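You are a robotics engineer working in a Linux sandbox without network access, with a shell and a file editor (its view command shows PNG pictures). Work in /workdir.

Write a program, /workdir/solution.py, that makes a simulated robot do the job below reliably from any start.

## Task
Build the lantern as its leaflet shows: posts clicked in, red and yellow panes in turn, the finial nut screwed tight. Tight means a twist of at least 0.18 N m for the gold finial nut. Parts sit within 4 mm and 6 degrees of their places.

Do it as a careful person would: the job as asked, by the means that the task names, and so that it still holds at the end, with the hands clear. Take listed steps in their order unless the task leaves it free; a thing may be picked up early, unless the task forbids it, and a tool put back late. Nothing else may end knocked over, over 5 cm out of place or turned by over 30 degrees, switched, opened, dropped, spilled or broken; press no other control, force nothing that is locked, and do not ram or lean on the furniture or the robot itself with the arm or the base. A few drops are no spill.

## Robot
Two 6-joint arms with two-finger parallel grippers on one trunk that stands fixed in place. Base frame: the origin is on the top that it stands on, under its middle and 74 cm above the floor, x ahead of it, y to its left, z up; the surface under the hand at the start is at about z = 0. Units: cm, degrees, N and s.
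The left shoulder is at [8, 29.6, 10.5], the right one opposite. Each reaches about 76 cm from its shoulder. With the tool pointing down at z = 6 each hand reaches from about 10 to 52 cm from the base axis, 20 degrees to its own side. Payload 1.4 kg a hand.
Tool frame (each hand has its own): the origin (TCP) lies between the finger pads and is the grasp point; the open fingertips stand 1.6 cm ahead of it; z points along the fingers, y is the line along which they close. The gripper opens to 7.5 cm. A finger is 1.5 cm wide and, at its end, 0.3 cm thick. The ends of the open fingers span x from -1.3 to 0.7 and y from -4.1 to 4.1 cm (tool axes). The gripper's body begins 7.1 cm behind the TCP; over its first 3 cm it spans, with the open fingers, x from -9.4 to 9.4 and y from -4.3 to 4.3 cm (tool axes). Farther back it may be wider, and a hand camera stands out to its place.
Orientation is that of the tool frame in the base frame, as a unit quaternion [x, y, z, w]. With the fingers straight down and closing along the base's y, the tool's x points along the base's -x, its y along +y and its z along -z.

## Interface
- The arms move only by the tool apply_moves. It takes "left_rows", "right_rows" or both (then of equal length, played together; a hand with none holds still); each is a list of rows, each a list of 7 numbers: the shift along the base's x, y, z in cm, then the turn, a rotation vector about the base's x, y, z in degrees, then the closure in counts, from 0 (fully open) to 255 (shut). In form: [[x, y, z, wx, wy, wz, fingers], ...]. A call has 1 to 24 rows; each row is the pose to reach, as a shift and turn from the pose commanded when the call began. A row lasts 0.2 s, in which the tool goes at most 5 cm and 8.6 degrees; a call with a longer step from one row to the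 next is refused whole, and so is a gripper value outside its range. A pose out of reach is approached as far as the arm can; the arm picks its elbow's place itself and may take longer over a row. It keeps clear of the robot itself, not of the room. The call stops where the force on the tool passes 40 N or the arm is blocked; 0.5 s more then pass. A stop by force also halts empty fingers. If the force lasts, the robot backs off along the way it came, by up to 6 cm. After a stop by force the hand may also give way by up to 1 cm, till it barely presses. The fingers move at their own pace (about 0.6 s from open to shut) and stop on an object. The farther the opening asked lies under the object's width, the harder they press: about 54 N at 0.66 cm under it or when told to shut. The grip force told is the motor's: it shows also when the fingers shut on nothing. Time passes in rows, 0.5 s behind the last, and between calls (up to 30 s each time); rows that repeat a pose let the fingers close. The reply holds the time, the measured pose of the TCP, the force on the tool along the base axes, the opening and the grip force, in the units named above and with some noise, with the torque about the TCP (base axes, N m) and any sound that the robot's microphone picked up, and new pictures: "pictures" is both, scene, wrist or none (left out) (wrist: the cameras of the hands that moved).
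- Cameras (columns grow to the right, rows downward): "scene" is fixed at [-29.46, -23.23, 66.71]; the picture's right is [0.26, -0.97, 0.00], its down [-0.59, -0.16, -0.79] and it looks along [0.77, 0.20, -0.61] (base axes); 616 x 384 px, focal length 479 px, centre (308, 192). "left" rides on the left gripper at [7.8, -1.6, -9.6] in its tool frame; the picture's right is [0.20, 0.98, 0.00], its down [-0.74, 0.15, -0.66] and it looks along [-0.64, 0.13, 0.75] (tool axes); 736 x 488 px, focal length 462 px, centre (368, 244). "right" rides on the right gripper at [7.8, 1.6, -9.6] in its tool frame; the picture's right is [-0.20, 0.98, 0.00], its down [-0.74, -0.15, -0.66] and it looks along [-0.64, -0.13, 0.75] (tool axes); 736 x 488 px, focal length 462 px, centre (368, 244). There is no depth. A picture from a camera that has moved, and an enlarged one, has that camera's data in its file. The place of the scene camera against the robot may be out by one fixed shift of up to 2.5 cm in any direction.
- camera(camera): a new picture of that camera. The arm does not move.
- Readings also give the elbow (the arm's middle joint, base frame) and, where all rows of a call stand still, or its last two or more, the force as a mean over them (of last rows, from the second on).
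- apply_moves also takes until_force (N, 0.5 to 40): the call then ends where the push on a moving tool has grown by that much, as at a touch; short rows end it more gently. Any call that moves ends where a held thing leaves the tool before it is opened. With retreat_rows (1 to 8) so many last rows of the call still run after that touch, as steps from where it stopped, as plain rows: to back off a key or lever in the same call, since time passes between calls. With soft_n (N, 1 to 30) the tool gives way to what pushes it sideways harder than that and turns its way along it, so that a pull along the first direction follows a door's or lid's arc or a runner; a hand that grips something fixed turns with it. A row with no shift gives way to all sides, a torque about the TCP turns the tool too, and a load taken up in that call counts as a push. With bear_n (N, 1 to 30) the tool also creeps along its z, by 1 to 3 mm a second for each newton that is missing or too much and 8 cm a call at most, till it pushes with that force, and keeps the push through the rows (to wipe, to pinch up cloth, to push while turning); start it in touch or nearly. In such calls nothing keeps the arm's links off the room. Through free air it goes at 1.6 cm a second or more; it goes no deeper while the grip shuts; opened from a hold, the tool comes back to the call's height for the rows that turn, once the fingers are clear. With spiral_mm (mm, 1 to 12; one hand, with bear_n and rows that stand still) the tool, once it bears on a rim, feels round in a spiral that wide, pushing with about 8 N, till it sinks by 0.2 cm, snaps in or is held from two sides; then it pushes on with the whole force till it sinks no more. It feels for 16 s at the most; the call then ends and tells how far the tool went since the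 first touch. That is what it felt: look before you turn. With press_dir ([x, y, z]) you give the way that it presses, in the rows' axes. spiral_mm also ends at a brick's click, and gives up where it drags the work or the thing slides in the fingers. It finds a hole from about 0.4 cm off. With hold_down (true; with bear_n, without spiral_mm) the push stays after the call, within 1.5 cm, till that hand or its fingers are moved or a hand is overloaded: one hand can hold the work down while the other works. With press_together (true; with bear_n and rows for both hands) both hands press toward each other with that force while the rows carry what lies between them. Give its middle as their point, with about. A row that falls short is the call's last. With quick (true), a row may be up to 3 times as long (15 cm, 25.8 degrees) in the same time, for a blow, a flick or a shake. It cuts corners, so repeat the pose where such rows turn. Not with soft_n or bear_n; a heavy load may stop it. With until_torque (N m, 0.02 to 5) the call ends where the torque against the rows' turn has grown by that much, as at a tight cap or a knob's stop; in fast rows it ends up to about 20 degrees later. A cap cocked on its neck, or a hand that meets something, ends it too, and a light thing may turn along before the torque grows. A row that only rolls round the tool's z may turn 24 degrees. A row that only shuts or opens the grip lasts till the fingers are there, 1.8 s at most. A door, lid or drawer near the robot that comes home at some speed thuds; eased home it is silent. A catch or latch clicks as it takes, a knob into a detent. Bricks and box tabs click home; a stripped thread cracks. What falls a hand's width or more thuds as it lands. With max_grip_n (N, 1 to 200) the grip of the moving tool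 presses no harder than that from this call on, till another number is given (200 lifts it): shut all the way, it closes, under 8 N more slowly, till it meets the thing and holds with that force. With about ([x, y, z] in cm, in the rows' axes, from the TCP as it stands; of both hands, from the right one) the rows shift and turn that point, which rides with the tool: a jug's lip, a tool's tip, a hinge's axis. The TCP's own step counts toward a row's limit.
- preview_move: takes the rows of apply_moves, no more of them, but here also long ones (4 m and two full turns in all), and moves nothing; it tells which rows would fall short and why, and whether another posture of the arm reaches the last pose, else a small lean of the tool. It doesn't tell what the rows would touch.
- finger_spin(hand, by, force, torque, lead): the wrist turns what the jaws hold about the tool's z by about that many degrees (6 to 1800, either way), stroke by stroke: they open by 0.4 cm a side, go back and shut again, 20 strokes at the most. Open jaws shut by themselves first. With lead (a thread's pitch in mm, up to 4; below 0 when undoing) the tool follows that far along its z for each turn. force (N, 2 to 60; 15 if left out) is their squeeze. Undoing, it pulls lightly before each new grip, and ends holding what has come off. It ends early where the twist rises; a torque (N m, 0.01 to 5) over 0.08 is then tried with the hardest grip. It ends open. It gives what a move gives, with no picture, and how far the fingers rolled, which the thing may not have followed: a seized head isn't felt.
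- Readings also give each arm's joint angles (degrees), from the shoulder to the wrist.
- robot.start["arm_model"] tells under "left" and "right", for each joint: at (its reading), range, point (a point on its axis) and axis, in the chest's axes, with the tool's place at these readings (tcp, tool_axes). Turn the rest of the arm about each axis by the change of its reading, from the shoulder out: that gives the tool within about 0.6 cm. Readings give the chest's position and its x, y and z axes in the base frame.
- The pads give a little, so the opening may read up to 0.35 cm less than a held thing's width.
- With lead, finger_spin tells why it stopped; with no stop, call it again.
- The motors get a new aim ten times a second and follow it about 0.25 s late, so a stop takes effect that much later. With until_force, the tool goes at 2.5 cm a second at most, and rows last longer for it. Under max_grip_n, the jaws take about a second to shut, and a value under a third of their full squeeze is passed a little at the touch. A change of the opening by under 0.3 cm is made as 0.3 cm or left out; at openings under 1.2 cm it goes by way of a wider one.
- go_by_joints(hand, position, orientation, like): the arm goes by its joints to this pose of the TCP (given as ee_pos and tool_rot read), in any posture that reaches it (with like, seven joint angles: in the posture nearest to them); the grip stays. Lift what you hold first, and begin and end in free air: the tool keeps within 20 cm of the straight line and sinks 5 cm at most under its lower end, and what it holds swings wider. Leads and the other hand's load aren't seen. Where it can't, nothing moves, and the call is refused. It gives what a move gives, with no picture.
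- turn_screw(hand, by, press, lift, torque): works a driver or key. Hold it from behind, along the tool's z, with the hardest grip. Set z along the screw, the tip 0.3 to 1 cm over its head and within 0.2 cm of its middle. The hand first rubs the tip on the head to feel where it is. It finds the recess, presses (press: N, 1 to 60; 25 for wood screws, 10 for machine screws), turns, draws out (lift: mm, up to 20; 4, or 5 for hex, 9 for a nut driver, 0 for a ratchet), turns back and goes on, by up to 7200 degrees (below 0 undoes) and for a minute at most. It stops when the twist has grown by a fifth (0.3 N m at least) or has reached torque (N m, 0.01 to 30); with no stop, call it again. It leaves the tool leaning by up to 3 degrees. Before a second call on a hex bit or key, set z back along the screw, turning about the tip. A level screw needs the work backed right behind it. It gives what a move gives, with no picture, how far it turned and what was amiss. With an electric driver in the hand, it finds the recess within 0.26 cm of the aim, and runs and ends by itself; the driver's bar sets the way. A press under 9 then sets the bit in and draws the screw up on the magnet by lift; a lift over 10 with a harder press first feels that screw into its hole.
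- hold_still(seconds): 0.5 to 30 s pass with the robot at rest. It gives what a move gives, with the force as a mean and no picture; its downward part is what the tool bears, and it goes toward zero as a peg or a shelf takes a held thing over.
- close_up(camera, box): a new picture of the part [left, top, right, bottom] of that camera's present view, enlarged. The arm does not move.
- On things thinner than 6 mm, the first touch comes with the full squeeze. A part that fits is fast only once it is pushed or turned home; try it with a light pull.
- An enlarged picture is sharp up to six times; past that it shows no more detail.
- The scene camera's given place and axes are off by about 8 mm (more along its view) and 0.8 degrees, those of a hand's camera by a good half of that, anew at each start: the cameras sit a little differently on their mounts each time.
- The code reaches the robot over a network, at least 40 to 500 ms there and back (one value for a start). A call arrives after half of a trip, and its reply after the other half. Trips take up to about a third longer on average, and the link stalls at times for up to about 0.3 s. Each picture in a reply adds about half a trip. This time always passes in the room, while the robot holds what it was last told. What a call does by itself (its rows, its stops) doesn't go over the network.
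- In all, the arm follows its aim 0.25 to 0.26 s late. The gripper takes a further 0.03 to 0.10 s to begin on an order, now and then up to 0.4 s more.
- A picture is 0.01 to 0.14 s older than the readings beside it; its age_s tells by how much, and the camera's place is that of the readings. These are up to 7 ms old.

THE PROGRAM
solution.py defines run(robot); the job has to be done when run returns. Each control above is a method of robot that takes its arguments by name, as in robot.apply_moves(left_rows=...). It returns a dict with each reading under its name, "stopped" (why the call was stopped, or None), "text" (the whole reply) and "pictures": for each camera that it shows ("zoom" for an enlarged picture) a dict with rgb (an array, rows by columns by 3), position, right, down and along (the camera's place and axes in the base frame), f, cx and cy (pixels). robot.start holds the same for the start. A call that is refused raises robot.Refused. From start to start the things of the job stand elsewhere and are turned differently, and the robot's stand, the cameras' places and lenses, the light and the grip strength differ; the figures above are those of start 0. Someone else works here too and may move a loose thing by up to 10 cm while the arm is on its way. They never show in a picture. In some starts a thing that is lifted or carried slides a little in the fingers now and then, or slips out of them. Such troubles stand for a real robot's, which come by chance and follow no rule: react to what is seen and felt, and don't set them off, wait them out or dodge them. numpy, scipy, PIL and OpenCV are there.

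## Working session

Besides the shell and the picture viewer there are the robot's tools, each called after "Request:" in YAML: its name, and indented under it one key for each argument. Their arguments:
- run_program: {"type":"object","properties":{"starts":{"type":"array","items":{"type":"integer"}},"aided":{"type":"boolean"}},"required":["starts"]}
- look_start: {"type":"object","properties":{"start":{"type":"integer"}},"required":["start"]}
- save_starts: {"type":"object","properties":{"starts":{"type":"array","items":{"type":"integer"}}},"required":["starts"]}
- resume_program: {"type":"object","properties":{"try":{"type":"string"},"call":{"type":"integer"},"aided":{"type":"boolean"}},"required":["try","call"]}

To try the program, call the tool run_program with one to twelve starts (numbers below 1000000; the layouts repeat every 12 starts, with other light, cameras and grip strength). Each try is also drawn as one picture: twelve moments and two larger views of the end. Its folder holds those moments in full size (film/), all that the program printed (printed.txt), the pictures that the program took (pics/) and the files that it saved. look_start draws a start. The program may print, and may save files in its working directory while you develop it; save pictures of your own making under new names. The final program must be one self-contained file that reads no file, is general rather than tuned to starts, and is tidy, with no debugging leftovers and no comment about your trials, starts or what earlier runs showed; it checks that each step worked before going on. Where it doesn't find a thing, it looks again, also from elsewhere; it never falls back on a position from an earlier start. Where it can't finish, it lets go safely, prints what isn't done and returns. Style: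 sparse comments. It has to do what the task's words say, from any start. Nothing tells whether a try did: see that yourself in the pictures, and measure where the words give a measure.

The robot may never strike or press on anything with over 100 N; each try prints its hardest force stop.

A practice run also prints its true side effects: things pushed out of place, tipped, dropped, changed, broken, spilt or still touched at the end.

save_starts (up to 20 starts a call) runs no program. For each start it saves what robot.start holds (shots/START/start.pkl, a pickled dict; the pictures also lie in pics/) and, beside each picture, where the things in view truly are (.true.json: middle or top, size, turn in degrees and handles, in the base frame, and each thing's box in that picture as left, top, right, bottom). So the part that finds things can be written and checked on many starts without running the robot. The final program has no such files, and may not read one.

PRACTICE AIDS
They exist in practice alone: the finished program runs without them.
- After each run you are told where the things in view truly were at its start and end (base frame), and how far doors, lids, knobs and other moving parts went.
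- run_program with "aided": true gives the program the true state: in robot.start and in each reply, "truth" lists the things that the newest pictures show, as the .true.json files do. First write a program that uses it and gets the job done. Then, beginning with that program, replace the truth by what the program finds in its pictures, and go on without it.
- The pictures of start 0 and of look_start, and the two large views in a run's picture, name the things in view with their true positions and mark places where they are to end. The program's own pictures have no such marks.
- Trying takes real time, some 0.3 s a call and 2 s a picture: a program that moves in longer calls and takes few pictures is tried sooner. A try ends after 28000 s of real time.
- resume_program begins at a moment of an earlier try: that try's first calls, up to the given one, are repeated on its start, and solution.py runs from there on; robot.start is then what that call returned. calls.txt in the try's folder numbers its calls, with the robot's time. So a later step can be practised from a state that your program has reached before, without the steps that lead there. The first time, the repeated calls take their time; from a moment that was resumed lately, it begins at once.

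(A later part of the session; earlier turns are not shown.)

```bash
cd /workdir && cat src/e_find.py src/e_plan.py
```

```text
# --------------------------------------------------------------- searching

TABLE_TONE = np.array([3.03, 0.16, 0.2])
CELL = 0.5
GROUND = np.stack(np.meshgrid(np.arange(-8, 74, CELL), np.arange(-58, 46, CELL), [0.], indexing="ij"), -1)[:, :, 0]
LYING_NUT = pose((-1.75, 0, 1.35), ry(101))


def ramp(v, a, b):
    return np.clip((v - a) / (b - a), 0, 1)


class Shot(View):
    """A picture kept for searching, with the arms masked out and its pixels sorted by colour."""

    def __init__(self, picture, arm):
        self.arm, self.q = arm, arm.q
        super().__init__(picture, Node(None, arm.camera.world()))
        for other in arm.room.arms:
            P, r = other.balls(other.q[None])
            uv, C = self.project(P[0])
            for at, depth, radius in zip(uv, C[:, 2], r + (0.25 if other is arm else 1.5)):
                if depth > radius + 1 and np.abs(at).max() < 5000:
                    cv2.circle(self.open, tuple(at.astype(int).tolist()), int(self.f * radius / depth), 0, -1)
        table, some = TABLE_TONE, self.tone[::4, ::4][self.open[::4, ::4] > 0]
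        for wide in (2, 1.5, 1):
            near = (np.abs(some - table) < wide * np.array([0.15, 0.05, 0.05])).all(1)
            table = np.median(some[near], 0) if near.sum() > 400 else table
        b, r, y = np.moveaxis(self.tone - table.astype(np.float32), -1, 0)
        gold = ramp(y, 0.17, 0.33) * ramp(r - y, 0.5, 0.25)
        self.colour = {"gold": gold, "red": ramp(r, 0.42, 0.62) * (1 - gold),
                       "wood": ramp(r, 0.06, 0.15) * ramp(r, 0.75, 0.55) * ramp(b, -0.12, -0.25) * ramp(y, 0.25, 0.1),
                       "white": ramp(b - 1.5 * y - r, 0.14, 0.3) * ramp(b, -0.2, -0.05)}
        self.colour["pane"] = gold + self.colour["red"]

    def colours(self, name, X):
        """How much the points have this colour, and whether they are in the picture."""
        uv, C = self.project(X)
        shown = self.shows(uv, C)
        return sample(self.colour[name], uv) * shown, shown


def spots(xs, ys, zs):
    return np.array([(x, y, z) for x in xs for y in ys for z in np.atleast_1d(zs)], float)


def border(x, y, z):
    return np.r_[spots(np.linspace(-x, x, 5), (-y, y), z), spots((-x, x), np.linspace(-y, y, 5), z)]


def hexagon(r, z):
    corners = lathe([(z, r)], 6)
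    return np.concatenate([corners + s * (np.roll(corners, 1, 0) - corners) for s in (0, 1 / 3, 2 / 3)])


def roof_stencil(z):
    return [("red", np.r_[lathe([(z + 1.5, 7.8)], 6) @ rz(6).T, lathe([(z + 1.5, 7.8)], 6) @ rz(-6).T,
                          lathe([(z + 1.5, 6.5), (z + 1.5, 4)], 6) @ rz(30).T], True),
            ("gold", lathe([(z + 3.6, 1.2)], 6), True), ("red", hexagon(10.6, z + 1.5), False)]


def lying_pane(colour):
    return Pattern([(colour, spots((-3.8, -1.5, 1.5, 3.8), (-1.9, 1.9), 0.4), True), (colour, border(5.5, 3.5, 0.4), False)],
                   range(0, 180, 8), [pose(R=rz(a)) @ pose((-4.55, 0, 0.2), ry(90) @ rz(90)) for a in (0, 180)])


# A stencil lists points that have, or have not, a colour. It is tried at each heading; a match stands for one of the poses.
Pattern = namedtuple("Pattern", "stencil headings poses")
AS_IS, TWOFOLD, SIXFOLD = (list(pose(R=rz(np.arange(n) * 360 / n))) for n in (1, 2, 6))
PATTERNS = {
    "base": Pattern([("wood", np.r_[hexagon(8, DECK), hexagon(4.5, DECK)], True), ("wood", hexagon(11.3, 1.3), False)],
                    range(0, 60, 6), SIXFOLD),
    "roofed": Pattern(roof_stencil(ROOF_SEAT), range(0, 60, 6), SIXFOLD),
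    "roof": Pattern(roof_stencil(0), range(0, 60, 6), AS_IS),
    "post rack": Pattern([("white", border(5.2, 8.7, 2), True), ("white", border(7.3, 10.8, 2), False),
                          ("wood", spots((-3.5, 3.5), (-7, 0, 7), (4, 7)), True)], range(0, 180, 5), TWOFOLD),
    "pane rack": Pattern([("white", border(7.3, 8.8, 2), True), ("white", border(9.3, 10.8, 2), False),
                          ("pane", spots((-6, -2.6, 2.6, 6), (-7.5, 0, 7.5), (4, 8)), True)], range(0, 180, 5), TWOFOLD),
    "ring": Pattern([("white", lathe([(4.4, 1.25)], 8), True), ("white", lathe([(4.4, 3.2), (0, 3.6)], 12), False)], [0], AS_IS),
    "nut": Pattern([("gold", lathe([(1.5, 0.6)], 6), True), ("pane", lathe([(1.5, 3), (1.5, 4)], 12), False),
                    ("white", lathe([(0, 3)], 12), False)], [0], AS_IS + [pose(R=rz(a)) @ LYING_NUT for a in range(0, 360, 30)]),
    "post": Pattern([("wood", spots(np.linspace(-3.8, 3.8, 7), [0], 0.7), True), ("wood", border(5.6, 1.8, 0.7), False)],
                    range(0, 180, 6), [T @ pose((-4.5, 0, 0.675), ry(90)) for T in TWOFOLD]),
    "red": lying_pane("red"), "yellow": lying_pane("gold")}


def scan(shots, pattern, allowed, n=5):
    """The best few matches of a stencil on the table: score, and pose."""
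    layers, best, yaw = {}, np.zeros(GROUND.shape[:2]), np.zeros(GROUND.shape[:2])
    for colour, z in {(colour, z) for colour, P, _ in pattern.stencil for z in P[:, 2]}:
        value, shown = np.sum([shot.colours(colour, GROUND + (0, 0, z)) for shot in shots], 0)
        layers[colour, z] = np.pad(cv2.GaussianBlur((value / (shown + 0.2)).astype(np.float32), (0, 0), 0.7), 40)
    w, h = best.shape
    for a in pattern.headings:
        score = np.ones_like(best)
        for colour, P, wanted in pattern.stencil:
            cells = np.round(P @ rz(a).T / CELL).astype(int) + 40
            mean = sum(layers[colour, z][i:i + w, j:j + h] for (i, j, _), z in zip(cells, P[:, 2])) / len(P)
            score *= 0.03 + mean if wanted else (1 - mean) ** 2
        yaw[score > best] = a
        best = np.maximum(best, score)
    best, found = best * allowed, []
    while len(found) < n and best.max() > max([0.25 * s for s, _ in found], default=0):
        at = np.unravel_index(np.argmax(best), best.shape)
        found.append((best[at], pose(GROUND[at], rz(yaw[at]))))
        best[norm(GROUND - GROUND[at], axis=2) < 3] = 0
    return found


def resting(node, cm, degrees):
    """The expected pose of a thing that can shift and turn on the table."""
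    A = np.kron(np.eye(2), node.T[:3, :3])
    return node.T.copy(), A.T @ spread([cm, cm, 0.03], [0.1, 0.1, degrees]) @ A


# ------------------------------------------------------ grasps and regrasps

class Hold:
    """One way to grip a part. Pinches: height on the part, offset across it, depth along the fingers, merit."""

    def __init__(self, pinches, width, opening, grip, leans=(-65, 65), headings=(0,), liked=10, final=True, rolls=(0,)):
        self.width, self.opening, self.grip, self.final = width, opening, grip, final
        found = [(pose((x, 0, z), pointing(a, lean)) @ pose((0, 0, -depth), rz(roll)), merit - abs(lean - liked) / 15 - abs(roll) / 5)
                 for z, x, depth, merit in pinches for lean in range(leans[0], leans[1] + 1, 5) for a in headings for roll in rolls]
        self.poses, self.merit = (np.array(column) for column in zip(*found))
        self.height = pinches[0][0]


PANE_HOLDS = [Hold([(8.1, x, 0.4, -abs(x) / 2) for x in (-1.2, -0.6, 0, 0.6, 1.2)], 0.39, 2.4, 40),
              Hold([(7.9, 0, 0.3, 0)], 5.06, 6.8, 12, headings=(90,), final=False)]
HOLDS = {"post": [Hold([(7.9, 0, 0.1, 0)], 1.35, 3.4, 200)], "red": PANE_HOLDS, "yellow": PANE_HOLDS,
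         "ring": [Hold([(3.2, 0, 0.7, 0), (3.7, 0, 0.9, -1)], 4, 6.4, 20)],
         "roof": [Hold([(3.3, 0, 0.9, 0)], 3.7, 6, 200, headings=(0, 15, 30, 45))],
         "nut": [Hold([(0.9, 0, 1.2, 0), (1.1, 0, 1.1, -0.5)], 2.7, 4.6, 200, (10, 35), liked=20),
                 Hold([(0.9, 0, 1.2, 5)], 2.8, 5.2, 30, (-140, 140), final=False, liked=0, rolls=(-16, 0, 16))]}
TURNS = {"post": 36, "red": 2, "yellow": 2, "ring": 36, "roof": 6, "nut": 36}
Plan = namedtuple("Plan", "score arm hold pick place seat")


def alike(kind):
    """The turns about a part's axis that change nothing."""
    return pose(R=rz(np.arange(TURNS[kind]) * 360 / TURNS[kind]))


def backed(T, cm):
    return T @ pose((0, 0, -cm))


class Seat:
    """A place for a part, on a holder or on the table.

    way: shifts from there on the way in. mouth: how much higher the part rests if it misses.
    poses: the part's allowed poses in the seat's frame. settled: the pose that it takes once let go.
    """

    def __init__(self, kind, holder, T, way, mouth=0, poses=None, settled=None):
        self.kind, self.holder, self.node = kind, holder, Node(None, T, holder)
        self.way, self.mouth, self.settled, self.part = np.array(way, float), mouth, settled, None
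        self.poses = alike(kind) if poses is None else poses

    def shifts(self):
        return self.way @ self.holder.world()[:3, :3].T if self.holder else self.way


def lantern_seats(base):
    """The places of the parts, in the order of the leaflet."""
    seats = [Seat("ring", base, pose((0, 0, DECK)), [(0, 0, 13.5), (0, 0, 12.2)], ROD_TOP - DECK)]
    seats += [Seat("post", base, pose(R=rz(a)) @ pose((CIRCLE, 0, 1.4)), [(0, 0, 3.2), (0, 0, 1.6)], 1.2)
              for a in range(0, 360, 60)]
    for kind, first in (("red", 30), ("yellow", 90)):
        seats += [Seat(kind, base, pose(R=rz(a)) @ pose((APOTHEM, 0, 1.1), rz(90)),
                       [rz(a) @ (2.6, 0, 2.5), (0, 0, 2.3), (0, 0, 1.9)], 1.5) for a in range(first, 360, 120)]
    return seats + [Seat("roof", base, pose((0, 0, ROOF_SEAT)), [(0, 0, 6.2), (0, 0, 4.6)], 3.65),
                    Seat("nut", base, pose((0, 0, ROD_TOP - 0.3)), [(0, 0, 1.8), (0, 0, 0.7)], 0.3)]


def rack_seats(rack):
    if rack.kind == "post rack":
        return [Seat("post", rack, pose((x, y, 0.8)), [(0, 0, 3.2), (0, 0, 1.6)], 1.2) for x in (-3.5, 3.5) for y in (-7, 0, 7)]
    return [Seat("red", rack, pose((x, y, 0.5)), [(0, 0, 3.5), (0, 0, 1.9)], 1.5) for x in (-4.3, 4.3) for y in (-7.5, 0, 7.5)]


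class Planner:
    """Chooses arm and grasp, and where no single grasp will do, a place to set the part down in between."""

    def __init__(self, room, part):
        self.room, self.part = room, part

    def ease(self, arm, hold, T, shifts):
        """For tool poses T that hold the part, how easy it is to come, hold and leave; -inf where it can't."""
        stages = [(T, hold.opening, 0), (backed(T, 2.5), hold.opening, 0.3), (backed(T, 5), hold.opening, 0.5)]
        stages += [(shifted(T, d), hold.width, 0) for d in shifts]
        solved = [arm.solve(S) for S, _, _ in stages]
        room = np.min([r for _, r in solved], 0)
        ok = np.nonzero((room > 3) & (np.abs(solved[0][0][..., 4]) < 1.25) & (T[..., 2, 2] < -0.2))
        gap = np.full(len(ok[0]), 1.2)
        for k, ((q, _), (_, width, more)) in enumerate(zip(solved, stages)):
            live = gap > 0.05
            if live.any():
                gap[live] = np.minimum(gap[live], arm.clearance(q[ok][live], width, False, [self.part], k != 2) - more)
        score = np.full(room.shape, -np.inf)
        score[ok] = np.where(gap > 0.05, 3 * gap + np.minimum(room[ok], 12) / 4 - np.abs(solved[0][0][ok][:, 4]), -np.inf)
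        return score

    def options(self, poses, shifts=((0, 0, 1.5), (0, 0, 3)), among=None, final=False):
        """For each arm and hold: the ease of each grasp with the part in the best of these poses, and the tool's pose."""
        found = {}
        for arm in self.room.arms:
            other = self.room.other(arm)
            here = other.q
            other.put(other.solve(other.parking())[0])
            for hold in HOLDS[self.part.kind]:
                T = poses[None] @ hold.poses[:, None]
                score = np.full(T.shape[:2], -np.inf)
                wanted = np.isfinite(among[arm, hold][0]) if among else np.ones(len(T), bool)
                if wanted.any() and (hold.final or not final):
                    score[wanted] = self.ease(arm, hold, T[wanted], shifts)
                found[arm, hold] = score.max(1), T[np.arange(len(T)), score.argmax(1)]
            other.put(here)
        return found

    def as_held(self, arm, hold, seat):
        """The best way into a seat with the grasp that the hand has now."""
        T = seat.node.world() @ seat.poses @ inv(self.part.T)
        score = self.ease(arm, hold, T, seat.shifts())
        return Plan(score.max(), arm, hold, None, T[score.argmax()], seat)

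    def link(self, picks, places, seat):
        plans = []
        for (arm, hold), (a, pick) in picks.items():
            b, place = places[arm, hold]
            k = np.argmax(hold.merit + a + b)
            plans.append(Plan(hold.merit[k] + a[k] + b[k], arm, hold, pick[k], place[k], seat))
        return max(plans, key=lambda plan: plan.score)

    def into(self, seat, picks=None, final=False):
        return self.options(seat.node.world() @ seat.poses, seat.shifts(), picks, final)

    def out_of(self, T):
        return self.options(T @ alike(self.part.kind))

    def direct(self, seat):
        self.picks = self.out_of(self.part.world())
        return self.link(self.picks, self.into(seat, self.picks, True), seat)

    def detour(self, seat, spares):
        """The first move of the best chain of two or three."""
        end, stops = self.into(seat, final=True), []
        for spare in spares:
            leave = self.out_of(spare.node.world() @ (spare.poses[0] if spare.settled is None else spare.settled))
            stops.append((self.link(self.picks, self.into(spare, self.picks), spare), leave, self.link(leave, end, seat).score))
        chains = [(min(first.score, last) + first.score / 9, first) for first, _, last in stops]
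        if max((score for score, _ in chains), default=-np.inf) < 2:
            for second, _, last in stops:
                if np.isfinite(last):
                    come = self.into(second.seat)
                    chains += [(min(first.score, self.link(leave, come, None).score, last) + first.score / 9 - 2, first)
                               for first, leave, _ in stops]
        score, first = max(chains, key=lambda chain: chain[0], default=(-np.inf, None))
        return first and first._replace(score=score)

    def free_spots(self, n):
        """Places on the table with room round them, within easy reach."""
        room = self.room
        P = np.stack(np.meshgrid(np.arange(12, 54, 2.), np.arange(-36, 37, 2.), [0.5]), -1).reshape(-1, 3)
        gap = np.min([gap_to(t, P) - 2 * (extent([t])[:, 2].max() > 5) for t in room.things + room.fixed if t is not self.part], 0)
        gap = np.minimum(gap, -(P[:, :2] @ room.low_fence[:, :2].T + room.low_fence[:, 2]).max(1) - 2)
        reach = np.min([np.abs(norm(P[:, :2] - arm.root[:2], axis=1) - 31) for arm in room.arms], 0)
        score, spots = np.where(gap > 3, np.minimum(gap, 12) - np.maximum(reach - 7, 0) / 2, -np.inf), []
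        while len(spots) < n and np.isfinite(score.max()):
            spots.append(P[np.argmax(score)] * (1, 1, 0))
            score[norm(P - spots[-1], axis=1) < 7] = -np.inf
        return spots

    def table_seats(self, many):
        kind, seats, way = self.part.kind, [], [(0, 0, 3), (0, 0, 1)]
        for spot in self.free_spots(12 if many else 4):
            if kind != "nut":
                seats.append(Seat(kind, None, pose(spot), way))
                continue
            tipped = np.array([pose((0, 0, 1.37 * abs(np.sin(rad(t)))), rz(a) @ ry(t)) for t in (-26, 26) for a in range(0, 360, 15)])
            seats.append(Seat(kind, None, pose(spot), way, poses=tipped, settled=np.eye(4)))
            arm = min(self.room.arms, key=lambda arm: norm(spot - arm.root))
            seats += [Seat(kind, None, pose(spot, rz(heading(arm.root - spot) + a)), way, poses=LYING_NUT @ pose(R=rz([0, 180])))
                      for a in (range(0, 360, 40) if many else (0, 70, -70))]
        return seats
```

```bash
cd /workdir && cat src/f_survey.py
```

```text
WORKTOP = np.array([p for p in spots(np.arange(2, 64, 4), np.arange(-46, 27, 4), 2) if p[0] > 16 or abs(p[1]) < 20])


class Survey:
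    """Finds the things on the table with the hands' cameras, from high above them."""

    def __init__(self, room):
        self.room, self.shots, self.absent, self.calibrated = room, [], [], False

    def lookouts(self, arm):
        """Poses and postures with the hand clear above everything."""
        q = rad(arm.random.uniform((-100, -45, 55, 45, -50, -110), (100, 30, 140, 83, 50, 110), (14000, 6)))
        T = arm.true(q)[0]
        q = q[(T[:, 2, 3] > 16.5) & (T[:, 2, 3] < 32) & (T[:, 2, 2] < -0.6) & (T[:, 0, 3] > 0)]
        q = q[(arm.lowest(q) > 15.5) & (arm.clearance(q) > 1.6)]
        return arm.true(q)[0], q

    def shoot(self, arm, T, score):
        arm.travel_to_one(T[np.argsort(-score)])
        self.shots.append(Shot(arm.robot.camera(camera=arm.name)["pictures"][arm.name], arm))
        return self.shots[-1]

    def sweep(self):
        """New shots that cover the whole worktop, each time from other places."""
        self.shots, need = [], np.ones(len(WORKTOP))
        for arm in self.room.arms:
            def covered(T):
                sight = (T @ arm.camera.T)[..., None, :3, 3] - WORKTOP
                return arm.sees(T, WORKTOP) * ramp(norm(sight, axis=-1), 75, 35) * ramp(unit(sight)[..., 2], 0.25, 0.7)

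            T, _ = self.lookouts(arm)
            side = ramp((WORKTOP[:, 1] + 8) * np.sign(arm.root[1]), -30, 5) + 0.2
            for _ in range(4 if len(T) else 0):
                self.shoot(arm, T, covered(T) @ (need * side))
                need *= 1 - 0.8 * covered(arm.hand.T)
            arm.park()
        print("  sweep", len(T), np.percentile(need, (50, 80, 95)).round(2))  #D

    def stock(self, rack):
        """The parts that stand in a rack."""
        parts = []
        for seat in rack_seats(rack):
            face = apply(seat.node.world(), spots(np.linspace(-2, 2, 5), [0], (6, 7, 8, 8.7)))
            red, gold = (sum(shot.colours(name, face)[0].sum() for shot in self.shots) for name in ("red", "gold"))
            parts.append(Node("yellow" if seat.kind == "red" and gold > red else seat.kind, seat.node.T, rack))
        return parts

    def match(self, thing, parts):
        """Fits a thing and the parts on it to the nearest shots; tells how well these show it, from 0 to 1."""
        middle, slack = apply(thing.T, [(0, 0, 1.5)]), 1 if self.calibrated else 7
        shots = [s for s in self.shots if s.shows(*s.project(middle))[0]]
        shots = sorted(shots, key=lambda s: norm(s.camera.place - middle))[:5]
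        self.absent = []
        if not shots:
            return np.nan
        targets = [thing, *parts]
        free = {s.camera: (s.camera.T.copy(), spread(0.15 * slack, 0.35 * slack)) for s in shots}
        free[thing] = resting(thing, 1.5, 15)
        fit = Fit([(s, targets) for s in shots], free, targets + [t for t in self.room.things if t not in targets])
        if not self.calibrated or BULK[thing.kind][0][0] > 5:
            fit.rough(2 if self.calibrated else 4)
        share, length = fit.refine((1.2, 0.8, 0.5, 0.25)).support()
        for shot in shots:
            shot.camera.T = free[shot.camera][0]
        self.absent = [part for part in parts if fit.support([part])[0] < 0.3 and fit.support([part])[1] > 25]
        return share * length / (length + 8)

    def search(self, thing):
        """Looks for a lost thing in the present shots."""
        room, old = self.room, thing.T
        parts = [t for t in room.lost if t.parent is thing]
        fresh = "rack" in thing.kind and not any(seat.holder is thing for seat in room.seats)
        allowed = np.min([norm(GROUND[..., :2] - arm.root[:2], axis=2) for arm in room.arms], 0) < 62
        for other in room.things + room.fixed:
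            if other.parent is None:
                allowed &= gap_to(other, GROUND + (0, 0, 0.5)) > 0
        pattern = PATTERNS["roofed" if any(t.kind == "roof" for t in parts) else thing.kind]
        best = (0.55, None, None)
        for score, T in scan(self.shots, pattern, allowed):
            tried = []  #D
            for P in pattern.poses if parts or len(pattern.poses) > 6 else pattern.poses[:1]:
                thing.T = T @ P
                load = self.stock(thing) if fresh else parts
                support = self.match(thing, load) - (apart(thing.T, old)[1] / 6000 if parts else 0)
                tried.append(support)  #D
                if support > best[0]:
                    best = (support, thing.T, load)
            print("  scan", thing.kind, round(score, 2), T[:2, 3], np.sort(tried)[::-1][:3].round(2))  #D
            if best[0] > 0.75:
                break
        _, T, load = best
        thing.T = old if T is None else T
        if T is None:
            return False
        room.lost = [t for t in room.lost if t is not thing and t not in load]
        room.things += [thing, *load]
        if fresh:
            for seat, part in zip(rack_seats(thing), load):
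                seat.part, part.rest = part, part.T.copy()
                room.seats.append(seat)
        if self.calibrated:
            room.widen([thing])
        return True

    def find(self, needed):
        """Searches for all that is lost, and looks again from elsewhere while a thing of the needed kinds is."""
        room = self.room
        for again in range(4):
            if again:
                self.sweep()
            for thing in sorted((t for t in room.lost if t.parent is None), key=lambda t: -BULK[t.kind][0][1]):
                self.search(thing)
            missing = [t.kind for t in room.lost if t.kind in needed]
            if not missing:
                return
        raise Trouble(f"the {missing[0]} is nowhere to be seen")

    def review(self, needed):
        """Checks that everything is where it was, and finds what is not."""
        room = self.room
        self.sweep()
        for thing in [t for t in room.things if t.parent is None]:
            family, old = room.family(thing), thing.T
            support = self.match(thing, [t for t in family if t is not thing])
            print("  review", thing.kind, round(support, 2), np.round(apart(old, thing.T), 1))  #D
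            if support < 0.65:
                thing.T = old
                room.things = [t for t in room.things if t not in family]
                room.lost += family
            else:
                for part in self.absent:
                    room.lose(part)
        self.find(needed)

    def fit_mounts(self):
        """Finds how each camera sits on its hand, from the outline of the open fingers."""
        for arm in self.room.arms:
            view = View(arm.robot.start["pictures"][arm.name], arm.camera)
            fit = Fit([(view, arm.fingers)], {arm.camera: (arm.mount, spread(0.45, 0.45))}, [arm.hand, *arm.fingers])
            fit.rough(1.4).refine((0.6, 0.4, 0.2, 0.1))
            print("mount", arm.name, np.round(fit.support(), 2))  #D

    def sightings(self, arm, base):
        """Postures of the arm, each with the hand's pose against the base as its camera saw it."""
        been, seen = [arm.q], []
        T, q = arm.viewpoints(base.place + (0, 0, 3), (22, 36), n=6000)
        T, q = (x[arm.lowest(q) > 15.5] for x in (T, q))
        while len(seen) < 4 and len(been) - len(seen) < 3:
            shot = self.shoot(arm, T, norm(q[:, None] - np.array(been), axis=2).min(1))
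            been.append(arm.q)
            fit = Fit([(shot, [base])], {shot.camera: (shot.camera.T.copy(), spread(1, 3))}, [base])
            share, length = fit.rough(4).refine((1.2, 0.8, 0.5, 0.25, 0.15)).support()
            print("  sighting", arm.name, round(share, 2), round(length))  #D
            if share > 0.7 and length > 150:
                seen.append((arm, arm.q, inv(base.T) @ shot.camera.T @ inv(arm.camera.T)))
        arm.park()
        return seen

    def calibrate(self, base):
        """Finds the joints' zero errors from sightings of the base; tells whether these agreed."""
        arms = self.room.arms
        seen = [s for arm in arms for s in self.sightings(arm, base)]
        if len(seen) < 8:
            return False

        def misses(x):
            T, out = pose((x[0], x[1], 0), rz(x[2])), [x[3:] / np.tile(np.repeat([rad(1.5), 0.1, rad(0.4)], (6, 3, 3)), 2)]
            for arm, q, relative in seen:
                y = x[3:].reshape(2, 12)[arms.index(arm)]
                model = forward(arm.root, q + y[:6])[0] @ pose(y[6:9], expm(y[9:]))
                out.append(twist_of(inv(model) @ T @ relative) / np.repeat([0.1, rad(0.2)], 3))
            return np.concatenate(out)

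        found = least_squares(misses, np.r_[base.place[:2], heading(base.T[:3, 0]), np.zeros(24)], x_scale="jac")
        print("calib", np.round(np.sqrt(np.mean(found.fun[24:] ** 2)), 2), (found.x[:2] - base.place[:2]).round(2))  #D
        if np.sqrt(np.mean(found.fun[24:] ** 2)) > 2:
            return False
        base.T = pose((*found.x[:2], 0), rz(found.x[2]))
        for arm, y in zip(arms, found.x[3:].reshape(2, 12)):
            arm.zero, arm.tool = y[:6], pose(y[6:9], expm(y[9:]))
            arm.put(arm.q)
        for shot in self.shots:
            shot.camera.T = shot.arm.true(shot.q)[0] @ shot.arm.camera.T
        return True

    def begin(self):
        """Gets to know the arms and the kit, and gives the base."""
        room, base = self.room, Node("base", np.eye(4))
        self.fit_mounts()
        for arm in room.arms:
            arm.rise()
        for _ in range(4):
            room.things, room.lost = [], [base]
            self.sweep()
            self.find(["base"])
            if self.calibrate(base):
                break
        else:
            raise Trouble("the sightings of the base do not agree")
        self.calibrated = True
        room.lost = [Node(kind, np.eye(4)) for kind in ("pane rack", "post rack", "roof", "ring", "nut")]
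        keep_survey(self)  #D
        self.find([t.kind for t in room.lost])
        room.widen([base])
        room.floor = 0
        return base
```

```bash
cd /workdir && cat src/g_job.py
```

```text
# ----------------------------------------------------------------- handling

# Points that the watching hand should see, from the mouth of each seat.
SIGHTS = {"post": [(0, 0, 0.2), (0, 0, 0.9), (0, 0, 2), (0, 0, 5)], "ring": [(0, 0, -6), (0, 0, -0.5), (0, 0, 0.5), (0, 0, 2)],
          "red": [(x, 0, z) for x in (-2.2, 2.2) for z in (0.3, 1, 4, 8)], "roof": [(0, 0, -11), (0, 0, -7), (0, 0, 3)],
          "nut": [(0, 0, -0.4), (0, 0, 0.5), (0, 0, 1.5), (0, 0, 3)]}
SIGHTS["yellow"] = SIGHTS["red"]
IN_GRIP_PUSH, TWIST, PITCH = 26, 0.3, 0.125
ASIDE = [(0, 0), (0.18, 0), (-0.18, 0), (0, 0.15), (0, -0.15)]


def orbit(T, centre, degrees):
    return pose(centre, rz(degrees)) @ shifted(T, -centre)


def in_grip(part):
    """What is known of a part's pose in the fingers: it can slide and swing between them."""
    A = np.kron(np.eye(2), part.T[:3, :3])
    cov = np.linalg.inv(A.T @ spread([0.2, 0.04, 0.2], [0.7, 0.5, 0.7]) @ A)
    about, pinch = part.T[1, :3], inv(part.T)[:3, 3]
    sway = rad(3) * np.r_[np.cross(pinch, about), about]
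    cov[5, 5] += rad(4) ** 2 * (part.kind == "roof")
    return part.T.copy(), np.linalg.inv(cov + np.outer(sway, sway))


def trace_slide(fit, part):
    """Fits anew a part that has slid or swung far in the fingers."""
    start, tried = fit.free[part][0], []
    for T in (pose(R=ry(sway)) @ start @ pose((0, 0, slide)) for sway in (0, -9, 9, -18, 18) for slide in (0, -0.8, 0.8, 1.6)):
        part.T = T
        share, length = Fit([(view, [part]) for view, _ in fit.looks], {part: in_grip(part)}, fit.things).refine((0.5, 0.25)).support()
        tried.append((share * length / (length + 8), part.T))
    part.T = max(tried, key=lambda trial: trial[0])[1]
    fit.free[part] = in_grip(part)
    fit.refine((0.5, 0.25, 0.15))


class Job:
    def __init__(self, robot):
        self.room = Room(robot)
        self.survey, self.steps, self.plan, self.unsure = Survey(self.room), [], None, False

    def fix(self, arms, anchor, cm, loose=None, glance=False):
        """Looks with these hands and refines their poses, the anchor's and those of the parts on it or in a hand."""
        family = self.room.family(anchor)
        held = [arm.held for arm in arms if arm.held]
        free = {arm.hand: (arm.hand.T.copy(), spread(0.4 * cm, 0.6 * cm)) for arm in arms}
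        free.update({part: in_grip(part) for part in held})
        free.update({part: (part.rest, spread(0.3, 4) if part is loose else spread(0.1, 1)) for part in family if part.parent})
        free[anchor] = resting(anchor, 0.15, 8 if anchor.kind in ("nut", "post") else 0.6)
        around = np.concatenate([extent([t]) + d for t in family + held for d in (-1.5, 1.5)])
        fit = Fit([(arm.look(around), family + held) for arm in arms], free, self.room.in_sight())
        before = {node: node.T for node in free}
        keep(self, fit)  #D
        fit.refine([c for c in (1.8, 1.2, 0.8, 0.5) if c <= cm] + [0.25, 0.15])
        for part in held:
            if fit.support([part])[0] < 0.6 and not glance:
                report(self, fit, "before slid")  #D
                trace_slide(fit, part)
        report(self, fit, ("glance " if glance else "fix ") + anchor.kind)  #D
        share, length = fit.support(family)
        wrong = any(s < 0.45 and n > 25 for s, n in (fit.support(family, view) for view, _ in fit.looks))
        if glance or wrong or share < 0.55 or length < 15:
            for node, T in before.items():
                node.T = T
            if wrong or not glance:
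                raise Trouble(f"the {anchor.kind} is not seen where it was")
        for arm in arms:
            arm.trust()
        return fit

    def glance(self, arm, anchor):
        """A check on the way that the anchor is still there."""
        return lambda: arm.sees(arm.hand.T, extent([anchor])).any() and self.fix([arm], anchor, 1.2, glance=True)

    def watch(self, arm, anchor, points, poses):
        """Sets the other hand where its camera sees the points while this one works at the poses."""
        other, here = self.room.other(arm), arm.q
        T, q = other.viewpoints(points.mean(0), (22, 50), (368, 120), (220, 60), 7000)
        T, q = np.r_[other.hand.T[None], T[:500]], np.r_[other.q[None], q[:500]]
        gap = np.full(len(q), 9.)
        for posture in arm.solve(np.array(poses))[0]:
            arm.put(posture)
            gap = np.minimum(gap, other.clearance(q))
        B, r = arm.balls(arm.q[None], cargo=False)
        across = arm.hand.T[:3, 1]
        arm.put(here)
        camera = T @ other.camera.T
        shown = other.sees(T, points)
        sight = points + unit(camera[:, None, :3, 3] - points)[:, None] * np.arange(1, 22, 0.4)[:, None, None]
        for k in range(len(q)):
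            shown[k] &= (norm(sight[k, ::2, :, None] - B[0], axis=-1) > r + 0.2).all((0, 2))
        for thing in self.room.things:
            if arm.hand not in thing.chain():
                shown &= (gap_to(thing, sight) > 0.1).all(1) | (gap_to(thing, points) < 0)
        distance = norm(points.mean(0) - camera[:, :3, 3], axis=1)
        way = unit(points.mean(0) - camera[:, :3, 3])
        score = (8 * shown.mean(1) + 4 * np.abs(way @ across) - distance / 20 - 2 * np.abs(way[:, 2] + 0.55)
                 + np.minimum(gap, 4) / 2 + np.minimum(other.lowest(q), 16) / 5)
        order = np.argsort(-score)
        order = order[gap[order] > 1.5]
        print("  watch", len(order), [(shown[i].mean().round(2), gap[i].round(1), way[i].round(2), abs(way[i] @ across).round(2)) for i in order[:1]])  #D
        other.travel_to_one(T[order], self.glance(other, anchor))

    def spares(self, planner, many=False):
        kind = planner.part.kind
        if kind in ("ring", "roof", "nut"):
            return planner.table_seats(many)
        return [s for s in self.room.seats if s.holder is not self.base and not s.part and (s.kind == "post") == (kind == "post")]

    def choose(self, seat):
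        """The part to take for this seat, and the plan for its next move."""
        built = [s.part for s in self.steps]
        parts = [part for part in self.room.of(seat.kind) if part not in built]
        planners = [Planner(self.room, part) for part in [part for part in parts if part.parent is self.base] or parts]
        plans = [planner.direct(seat) for planner in planners]
        for many in (False, True):
            for k, planner in enumerate(planners if max((plan.score for plan in plans), default=0) < 2 else []):
                plan = planner.detour(seat, self.spares(planner, many))
                if plan and plan.score - 3 > plans[k].score:
                    plans[k] = plan._replace(score=plan.score - 3)
        if max((plan.score for plan in plans), default=-np.inf) == -np.inf:
            raise Trouble(f"no way to grasp the {seat.kind} and bring it in")
        k = np.argmax([plan.score for plan in plans])
        return planners[k].part, plans[k]

    def onward(self, arm, seat):
        """A new plan for the part that is already in the hand."""
        planner = Planner(self.room, arm.held)
        for seats in ([seat] if self.plan.hold.final else [], [self.plan.seat] * (self.plan.seat is not seat), self.spares(planner)):
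            plans = [planner.as_held(arm, self.plan.hold, s) for s in seats]
            if plans and max(plan.score for plan in plans) > -np.inf:
                return arm.held, max(plans, key=lambda plan: plan.score)
        raise Trouble(f"no place to bring the {arm.held.kind} to")

    def take(self, part, plan):
        arm, hold = plan.arm, plan.hold
        anchor, grasp = part.chain()[-1], inv(part.world()) @ plan.pick
        self.park(self.room.other(arm))
        arm.jaws(hold.opening)
        arm.travel(backed(plan.pick, 5), self.glance(arm, anchor))
        self.fix([arm], anchor, 1.2)
        try:
            if not arm.slide(backed(part.world() @ grasp, 1.5)):
                raise Trouble(f"the hand was stopped near the {part.kind}")
            arm.settle(backed(part.world() @ grasp, 1.5), 0.15, 1)
            seen = self.fix([arm], anchor, 0.5).support([part])[0]
            arm.settle(part.world() @ grasp, 0.1, 3)
            arm.jaws(0, max_grip_n=hold.grip)
            show(arm, "closed")  #D
            if not max(hold.width - 0.5, 0.15) < arm.width < hold.width + 0.4:
                if seen < 0.4:
                    self.room.lose(part)
                raise Trouble(f"the fingers did not get the {part.kind}")
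        except Trouble:
            arm.jaws(hold.opening)
            arm.slide(backed(arm.hand.T, 5))
            raise
        for seat in self.room.seats:
            if seat.part is part:
                seat.part = None
        part.attach(arm.hand)
        part.T[1, 3] -= apply(part.T, (0, 0, hold.height))[1]
        arm.held = part
        arm.nudge((0, 0, 3), 0.7)

    def aim(self, part, plan):
        """A function that gives the tool's pose with the part at a shift from its seat."""
        seat = plan.seat
        now = inv(seat.node.world()) @ plan.place @ part.T
        wanted = min(seat.poses, key=lambda T: apart(T, now)[1])
        if seat.holder and TURNS[part.kind] > 6:
            wanted = wanted @ pose(R=rz(heading((inv(wanted) @ now)[:3, 0])))
        return lambda d=(0, 0, 0): shifted(seat.node.world() @ wanted @ inv(part.T), d)

    def sight(self, arm, holder, cm):
        """Both hands look at the held part and at where it is to go."""
        fit = self.fix([arm, self.room.other(arm)], holder, cm)
        if fit.support([arm.held])[0] < 0.4:
            raise Trouble(f"the {arm.held.kind} is not seen well in the fingers")

    def hover(self, plan, goal, aside=(0, 0)):
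        """Brings the part just over the mouth of its seat, or a little aside of it; gives the goal so shifted."""
        arm, over = plan.arm, plan.seat.shifts()[-1]
        for _ in range(4):
            arm.settle(goal(over), 0.1, 2)
            before = arm.hand.place - goal(over)[:3, 3]
            self.sight(arm, plan.seat.holder, 0.5)
            print("  miss", np.round(apart(arm.hand.T, goal(over)), 2), true_of(self, arm.held), true_of(self, plan.seat.holder))  #D
            if norm(arm.hand.place - goal(over)[:3, 3] - before) < 0.25 and apart(arm.hand.T, goal(over))[1] < 2:
                break
        aside = rz(heading(arm.hand.place - self.room.other(arm).camera.place))[:, :2] @ aside
        arm.settle(goal(over + aside), 0.06, 3)
        return lambda d=(0, 0, 0): goal(aside + d)

    def lower(self, arm, goal, z, step=0.4, **options):
        """Lowers the part to z over its seat; tells whether it followed."""
        lag, force = arm.reading[2, 3] - arm.command[2, 3], arm.force[2]
        ran = arm.nudge(goal((0, 0, z))[:3, 3] - arm.hand.place, step, **options)
        show(arm, f"lower {z:.1f} at {(arm.hand.T - goal())[:3, 3].round(2)}")  #D
        return ran and (arm.reading[2, 3] - arm.command[2, 3] - lag < 0.3 or arm.force[2] - force < 4)

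    def enter(self, plan, goal):
        """Lowers the part into its seat. After a miss it aims aside, first along the watching camera's sight."""
        arm, seat = plan.arm, plan.seat
        arm.clicked = False
        for aside in ASIDE:
            aimed = self.hover(plan, goal, aside)
            if self.lower(arm, aimed, max(seat.mouth - 0.8, 0), 0.3):
                self.lower(arm, aimed, -0.05, 0.5, until_force=18)
                if (arm.hand.T - goal())[2, 3] < 0.5:
                    return aimed()
            arm.slide(goal(seat.shifts()[-1]), 0.5)
        raise Trouble(f"the {seat.kind} does not go in")

    def press(self, arm, T, most):
        """Presses straight down over the pose T till a click is heard, and eases off."""
        for _ in range(16):
            if arm.clicked or arm.force[2] > most or arm.hand.place[2] < T[2, 3] - 0.5:
                break
            arm.settle(pose((*T[:2, 3], arm.hand.place[2] - 0.3), T[:3, :3]), 0, 1)
            show(arm, f"press at {(arm.hand.T - T)[:3, 3].round(2)} {apart(arm.hand.T, T)[1]:.1f}")  #D
            if arm.reply["stopped"]:
                break
        arm.slide(arm.hand.T, 0.5)

    def thumb(self, arm, post):
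        """Presses a post home with the shut fingertips."""
        tip = apply(pose(R=arm.hand.T[:3, :3]), [(-0.4, 0, 1.4), (0.65, 0, 1.4)])
        goal = lambda z: pose(apply(post.world(), (0, 0, 9 + z)) - tip[np.argmin(tip[:, 2])], arm.hand.T[:3, :3])
        back = arm.hand.T
        arm.jaws(0, max_grip_n=200)
        arm.slide(goal(1))
        arm.settle(goal(0.6), 0.08)
        self.press(arm, goal(0), 36)
        arm.slide(goal(1), 0.5)
        arm.slide(back)

    def let_go(self, plan, T):
        """Notes that the part is now in its seat, at T."""
        part, plan.arm.held = plan.arm.held, None
        part.parent, part.T, plan.seat.part = None, T, part
        part.attach(plan.seat.holder)
        part.rest = part.T.copy()

    def release(self, plan, T):
        self.let_go(plan, T)
        plan.arm.jaws(plan.hold.opening)
        plan.arm.slide(backed(plan.arm.hand.T, 5))

    def confirm(self, plan):
        """Sees that the part sits in its seat."""
        seat, part = plan.seat, plan.seat.part
        fit = self.fix([plan.arm, self.room.other(plan.arm)], seat.holder, 0.8, loose=part)
        middle = (0, 0, BULK[part.kind][-1][3] / 2)
        cm, degrees = norm(apply(part.T, middle) - apply(part.rest, middle)), angle(part.axis, UP)
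        if part.kind == "roof":
            degrees = 2 * apart(part.T, part.rest)[1]
        print("  confirm", part.kind, np.round(fit.support([part]), 2), round(cm, 2), round(degrees, 1), true_of(self, part))  #D
        if fit.support([part])[0] < 0.45 or cm > 0.6 or degrees > 8:
            if fit.support([part])[0] < 0.6:
                self.room.lose(part)
            seat.part, part.rest = None, part.T.copy()
            raise Trouble(f"the {part.kind} does not sit right")

    def put(self, part, plan):
        arm, seat, goal = plan.arm, plan.seat, self.aim(part, plan)
        self.park(self.room.other(arm))
        arm.travel(goal(seat.shifts()[0]), seat.holder and self.glance(arm, seat.holder))
        if not seat.holder:
            arm.slide(goal(seat.shifts()[-1]))
            self.lower(arm, goal, -0.15, 0.3)
            return self.release(plan, goal() @ part.T if seat.settled is None else seat.node.world() @ seat.settled)
        points = apply(seat.node.world(), np.array(SIGHTS[part.kind]) + (0, 0, seat.mouth))
        self.watch(arm, seat.holder, points, [backed(goal(), 5), goal(), *map(goal, seat.shifts())])
        self.sight(arm, seat.holder, 1.2)
        clicks = part.kind == "post" and seat.holder is self.base
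        try:
            if len(seat.way) > 2:
                arm.settle(goal(seat.shifts()[0]), 0.15, 2)
            for d in seat.shifts()[1:]:
                arm.slide(goal(d), 0.8)
            if part.kind == "nut" and seat.holder is self.base:
                return self.tighten(plan, goal)
            home = self.enter(plan, goal)
            if clicks:
                self.press(arm, home, IN_GRIP_PUSH)
        except Trouble:
            if arm.held:
                for d in seat.shifts()[::-1]:
                    arm.slide(goal(d), 0.8)
            raise
        self.release(plan, goal() @ part.T)
        self.confirm(plan)
        for _ in range(2):
            if clicks and not arm.clicked:
                self.thumb(arm, part)
                self.confirm(plan)
        if clicks and not arm.clicked:
            print("A post was pressed hard, but no click was heard.")

    def touch(self, arm, goal):
        """Lowers the nut till it bears on the rod."""
        lag = arm.reading[2, 3] - arm.command[2, 3]
        for _ in range(14):
            arm.settle(goal((0, 0, (arm.hand.T - goal())[2, 3] - 0.15)), 0, 1)
            show(arm, f"touch {(arm.hand.T - goal())[:3, 3].round(2)}")  #D
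            if arm.reading[2, 3] - arm.command[2, 3] - lag > 0.3 or (arm.hand.T - goal())[2, 3] < -0.2:
                return

    def stroke_ends(self, arm, T, centre):
        """How far the hand can turn from the pose T about the rod, clockwise and back."""
        q, room = arm.solve(orbit(T, centre, np.arange(-130, 131, 5)))
        ok = (room > 5) & (np.abs(q[:, 4]) < 1.2) & (arm.clearance(q, 4.6, False, self.room.family(self.base)) > 0.5)
        on, back = (5 * np.argmin(np.r_[side, False]) for side in (ok[25::-1], ok[27:]))
        on = min(on, max(65, 130 - back))
        return -on, min(back, 130 - on)

    def tighten(self, plan, goal):
        """Screws the nut down in strokes, till the twist has twice stopped the hand."""
        arm, nut = plan.arm, plan.arm.held
        aimed = self.hover(plan, goal)
        self.touch(arm, aimed)
        T = aimed((0, 0, (arm.hand.T - aimed())[2, 3]))
        centre = (T @ nut.T)[:3, 3]
        end, start = self.stroke_ends(arm, T, centre)
        print("  strokes", end, start, centre)  #D
        now, turned, stops = 0, 0, 0
        self.let_go(plan, T @ nut.T)
        while turned < 9 * 360:
            sunk = min(turned / 360 * PITCH, 0.45)
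            at = lambda a, b, down=0: arm.to_read(shifted(orbit(T, centre, np.linspace(a, b, int(abs(b - a) / 7) + 2)[1:]), -(sunk + down) * UP))
            if turned:
                arm.play(at(now, start))
                arm.settle(shifted(orbit(T, centre, start), -sunk * UP), 0.1, 1)
                arm.jaws(0)
                now = start
            if not 2.1 < arm.width < 3.1:
                raise Trouble("the nut is not between the fingers")
            arm.play(at(now, end, 0.2 if turned < 360 else 0.05), until_torque=TWIST)
            was, now = now, deg(logm(arm.hand.T[:3, :3] @ T[:3, :3].T)[2])
            show(arm, f"turn {was - now:.0f} {turned:.0f}")  #D
            turned += max(was - now, 1)
            stops = stops + 1 if "torque" in arm.reply["text"].split("stopped")[-1][:80] and arm.reply["stopped"] and (not stops or was - now < 30) else 0
            nut_hook(self, stops, T, centre, now)  #D
            arm.jaws(plan.hold.opening)
            if stops == 2:
                return
        raise Trouble("the nut does not come tight")

    def park(self, *arms):
        """Parks these arms; if one finds no way, the other arm makes room first."""
        for arm in arms:
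            try:
                arm.park()
            except Trouble:
                self.room.other(arm).park()
                arm.park()

    def fill(self, seat):
        """Brings a part into this seat, and starts afresh after a setback."""
        setbacks = 0
        for _ in range(20):
            try:
                if self.unsure:
                    self.park(*self.room.arms)
                    self.survey.review(["base", seat.kind])
                    self.unsure = False
                if self.plan and self.plan.arm.held:
                    part, self.plan = self.onward(self.plan.arm, seat)
                else:
                    part, self.plan = self.choose(seat)
                    tell_plan(self, seat)  #D
                    self.take(part, self.plan)
                self.put(part, self.plan)
            except Trouble as trouble:
                print("Setback:", trouble)
                setbacks, self.unsure = setbacks + 1, True
                if setbacks > 6:
                    raise
            if seat.part:
                return
        raise Trouble(f"the {seat.kind} could not be brought in")

    def build(self):
        if not self.steps:
            self.base = self.survey.begin()
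            self.steps = lantern_seats(self.base)
            self.room.seats += self.steps
        for seat in self.steps:
            if not seat.part:
                checkpoint(self)  #D
                self.fill(seat)
        self.park(*self.room.arms)
```

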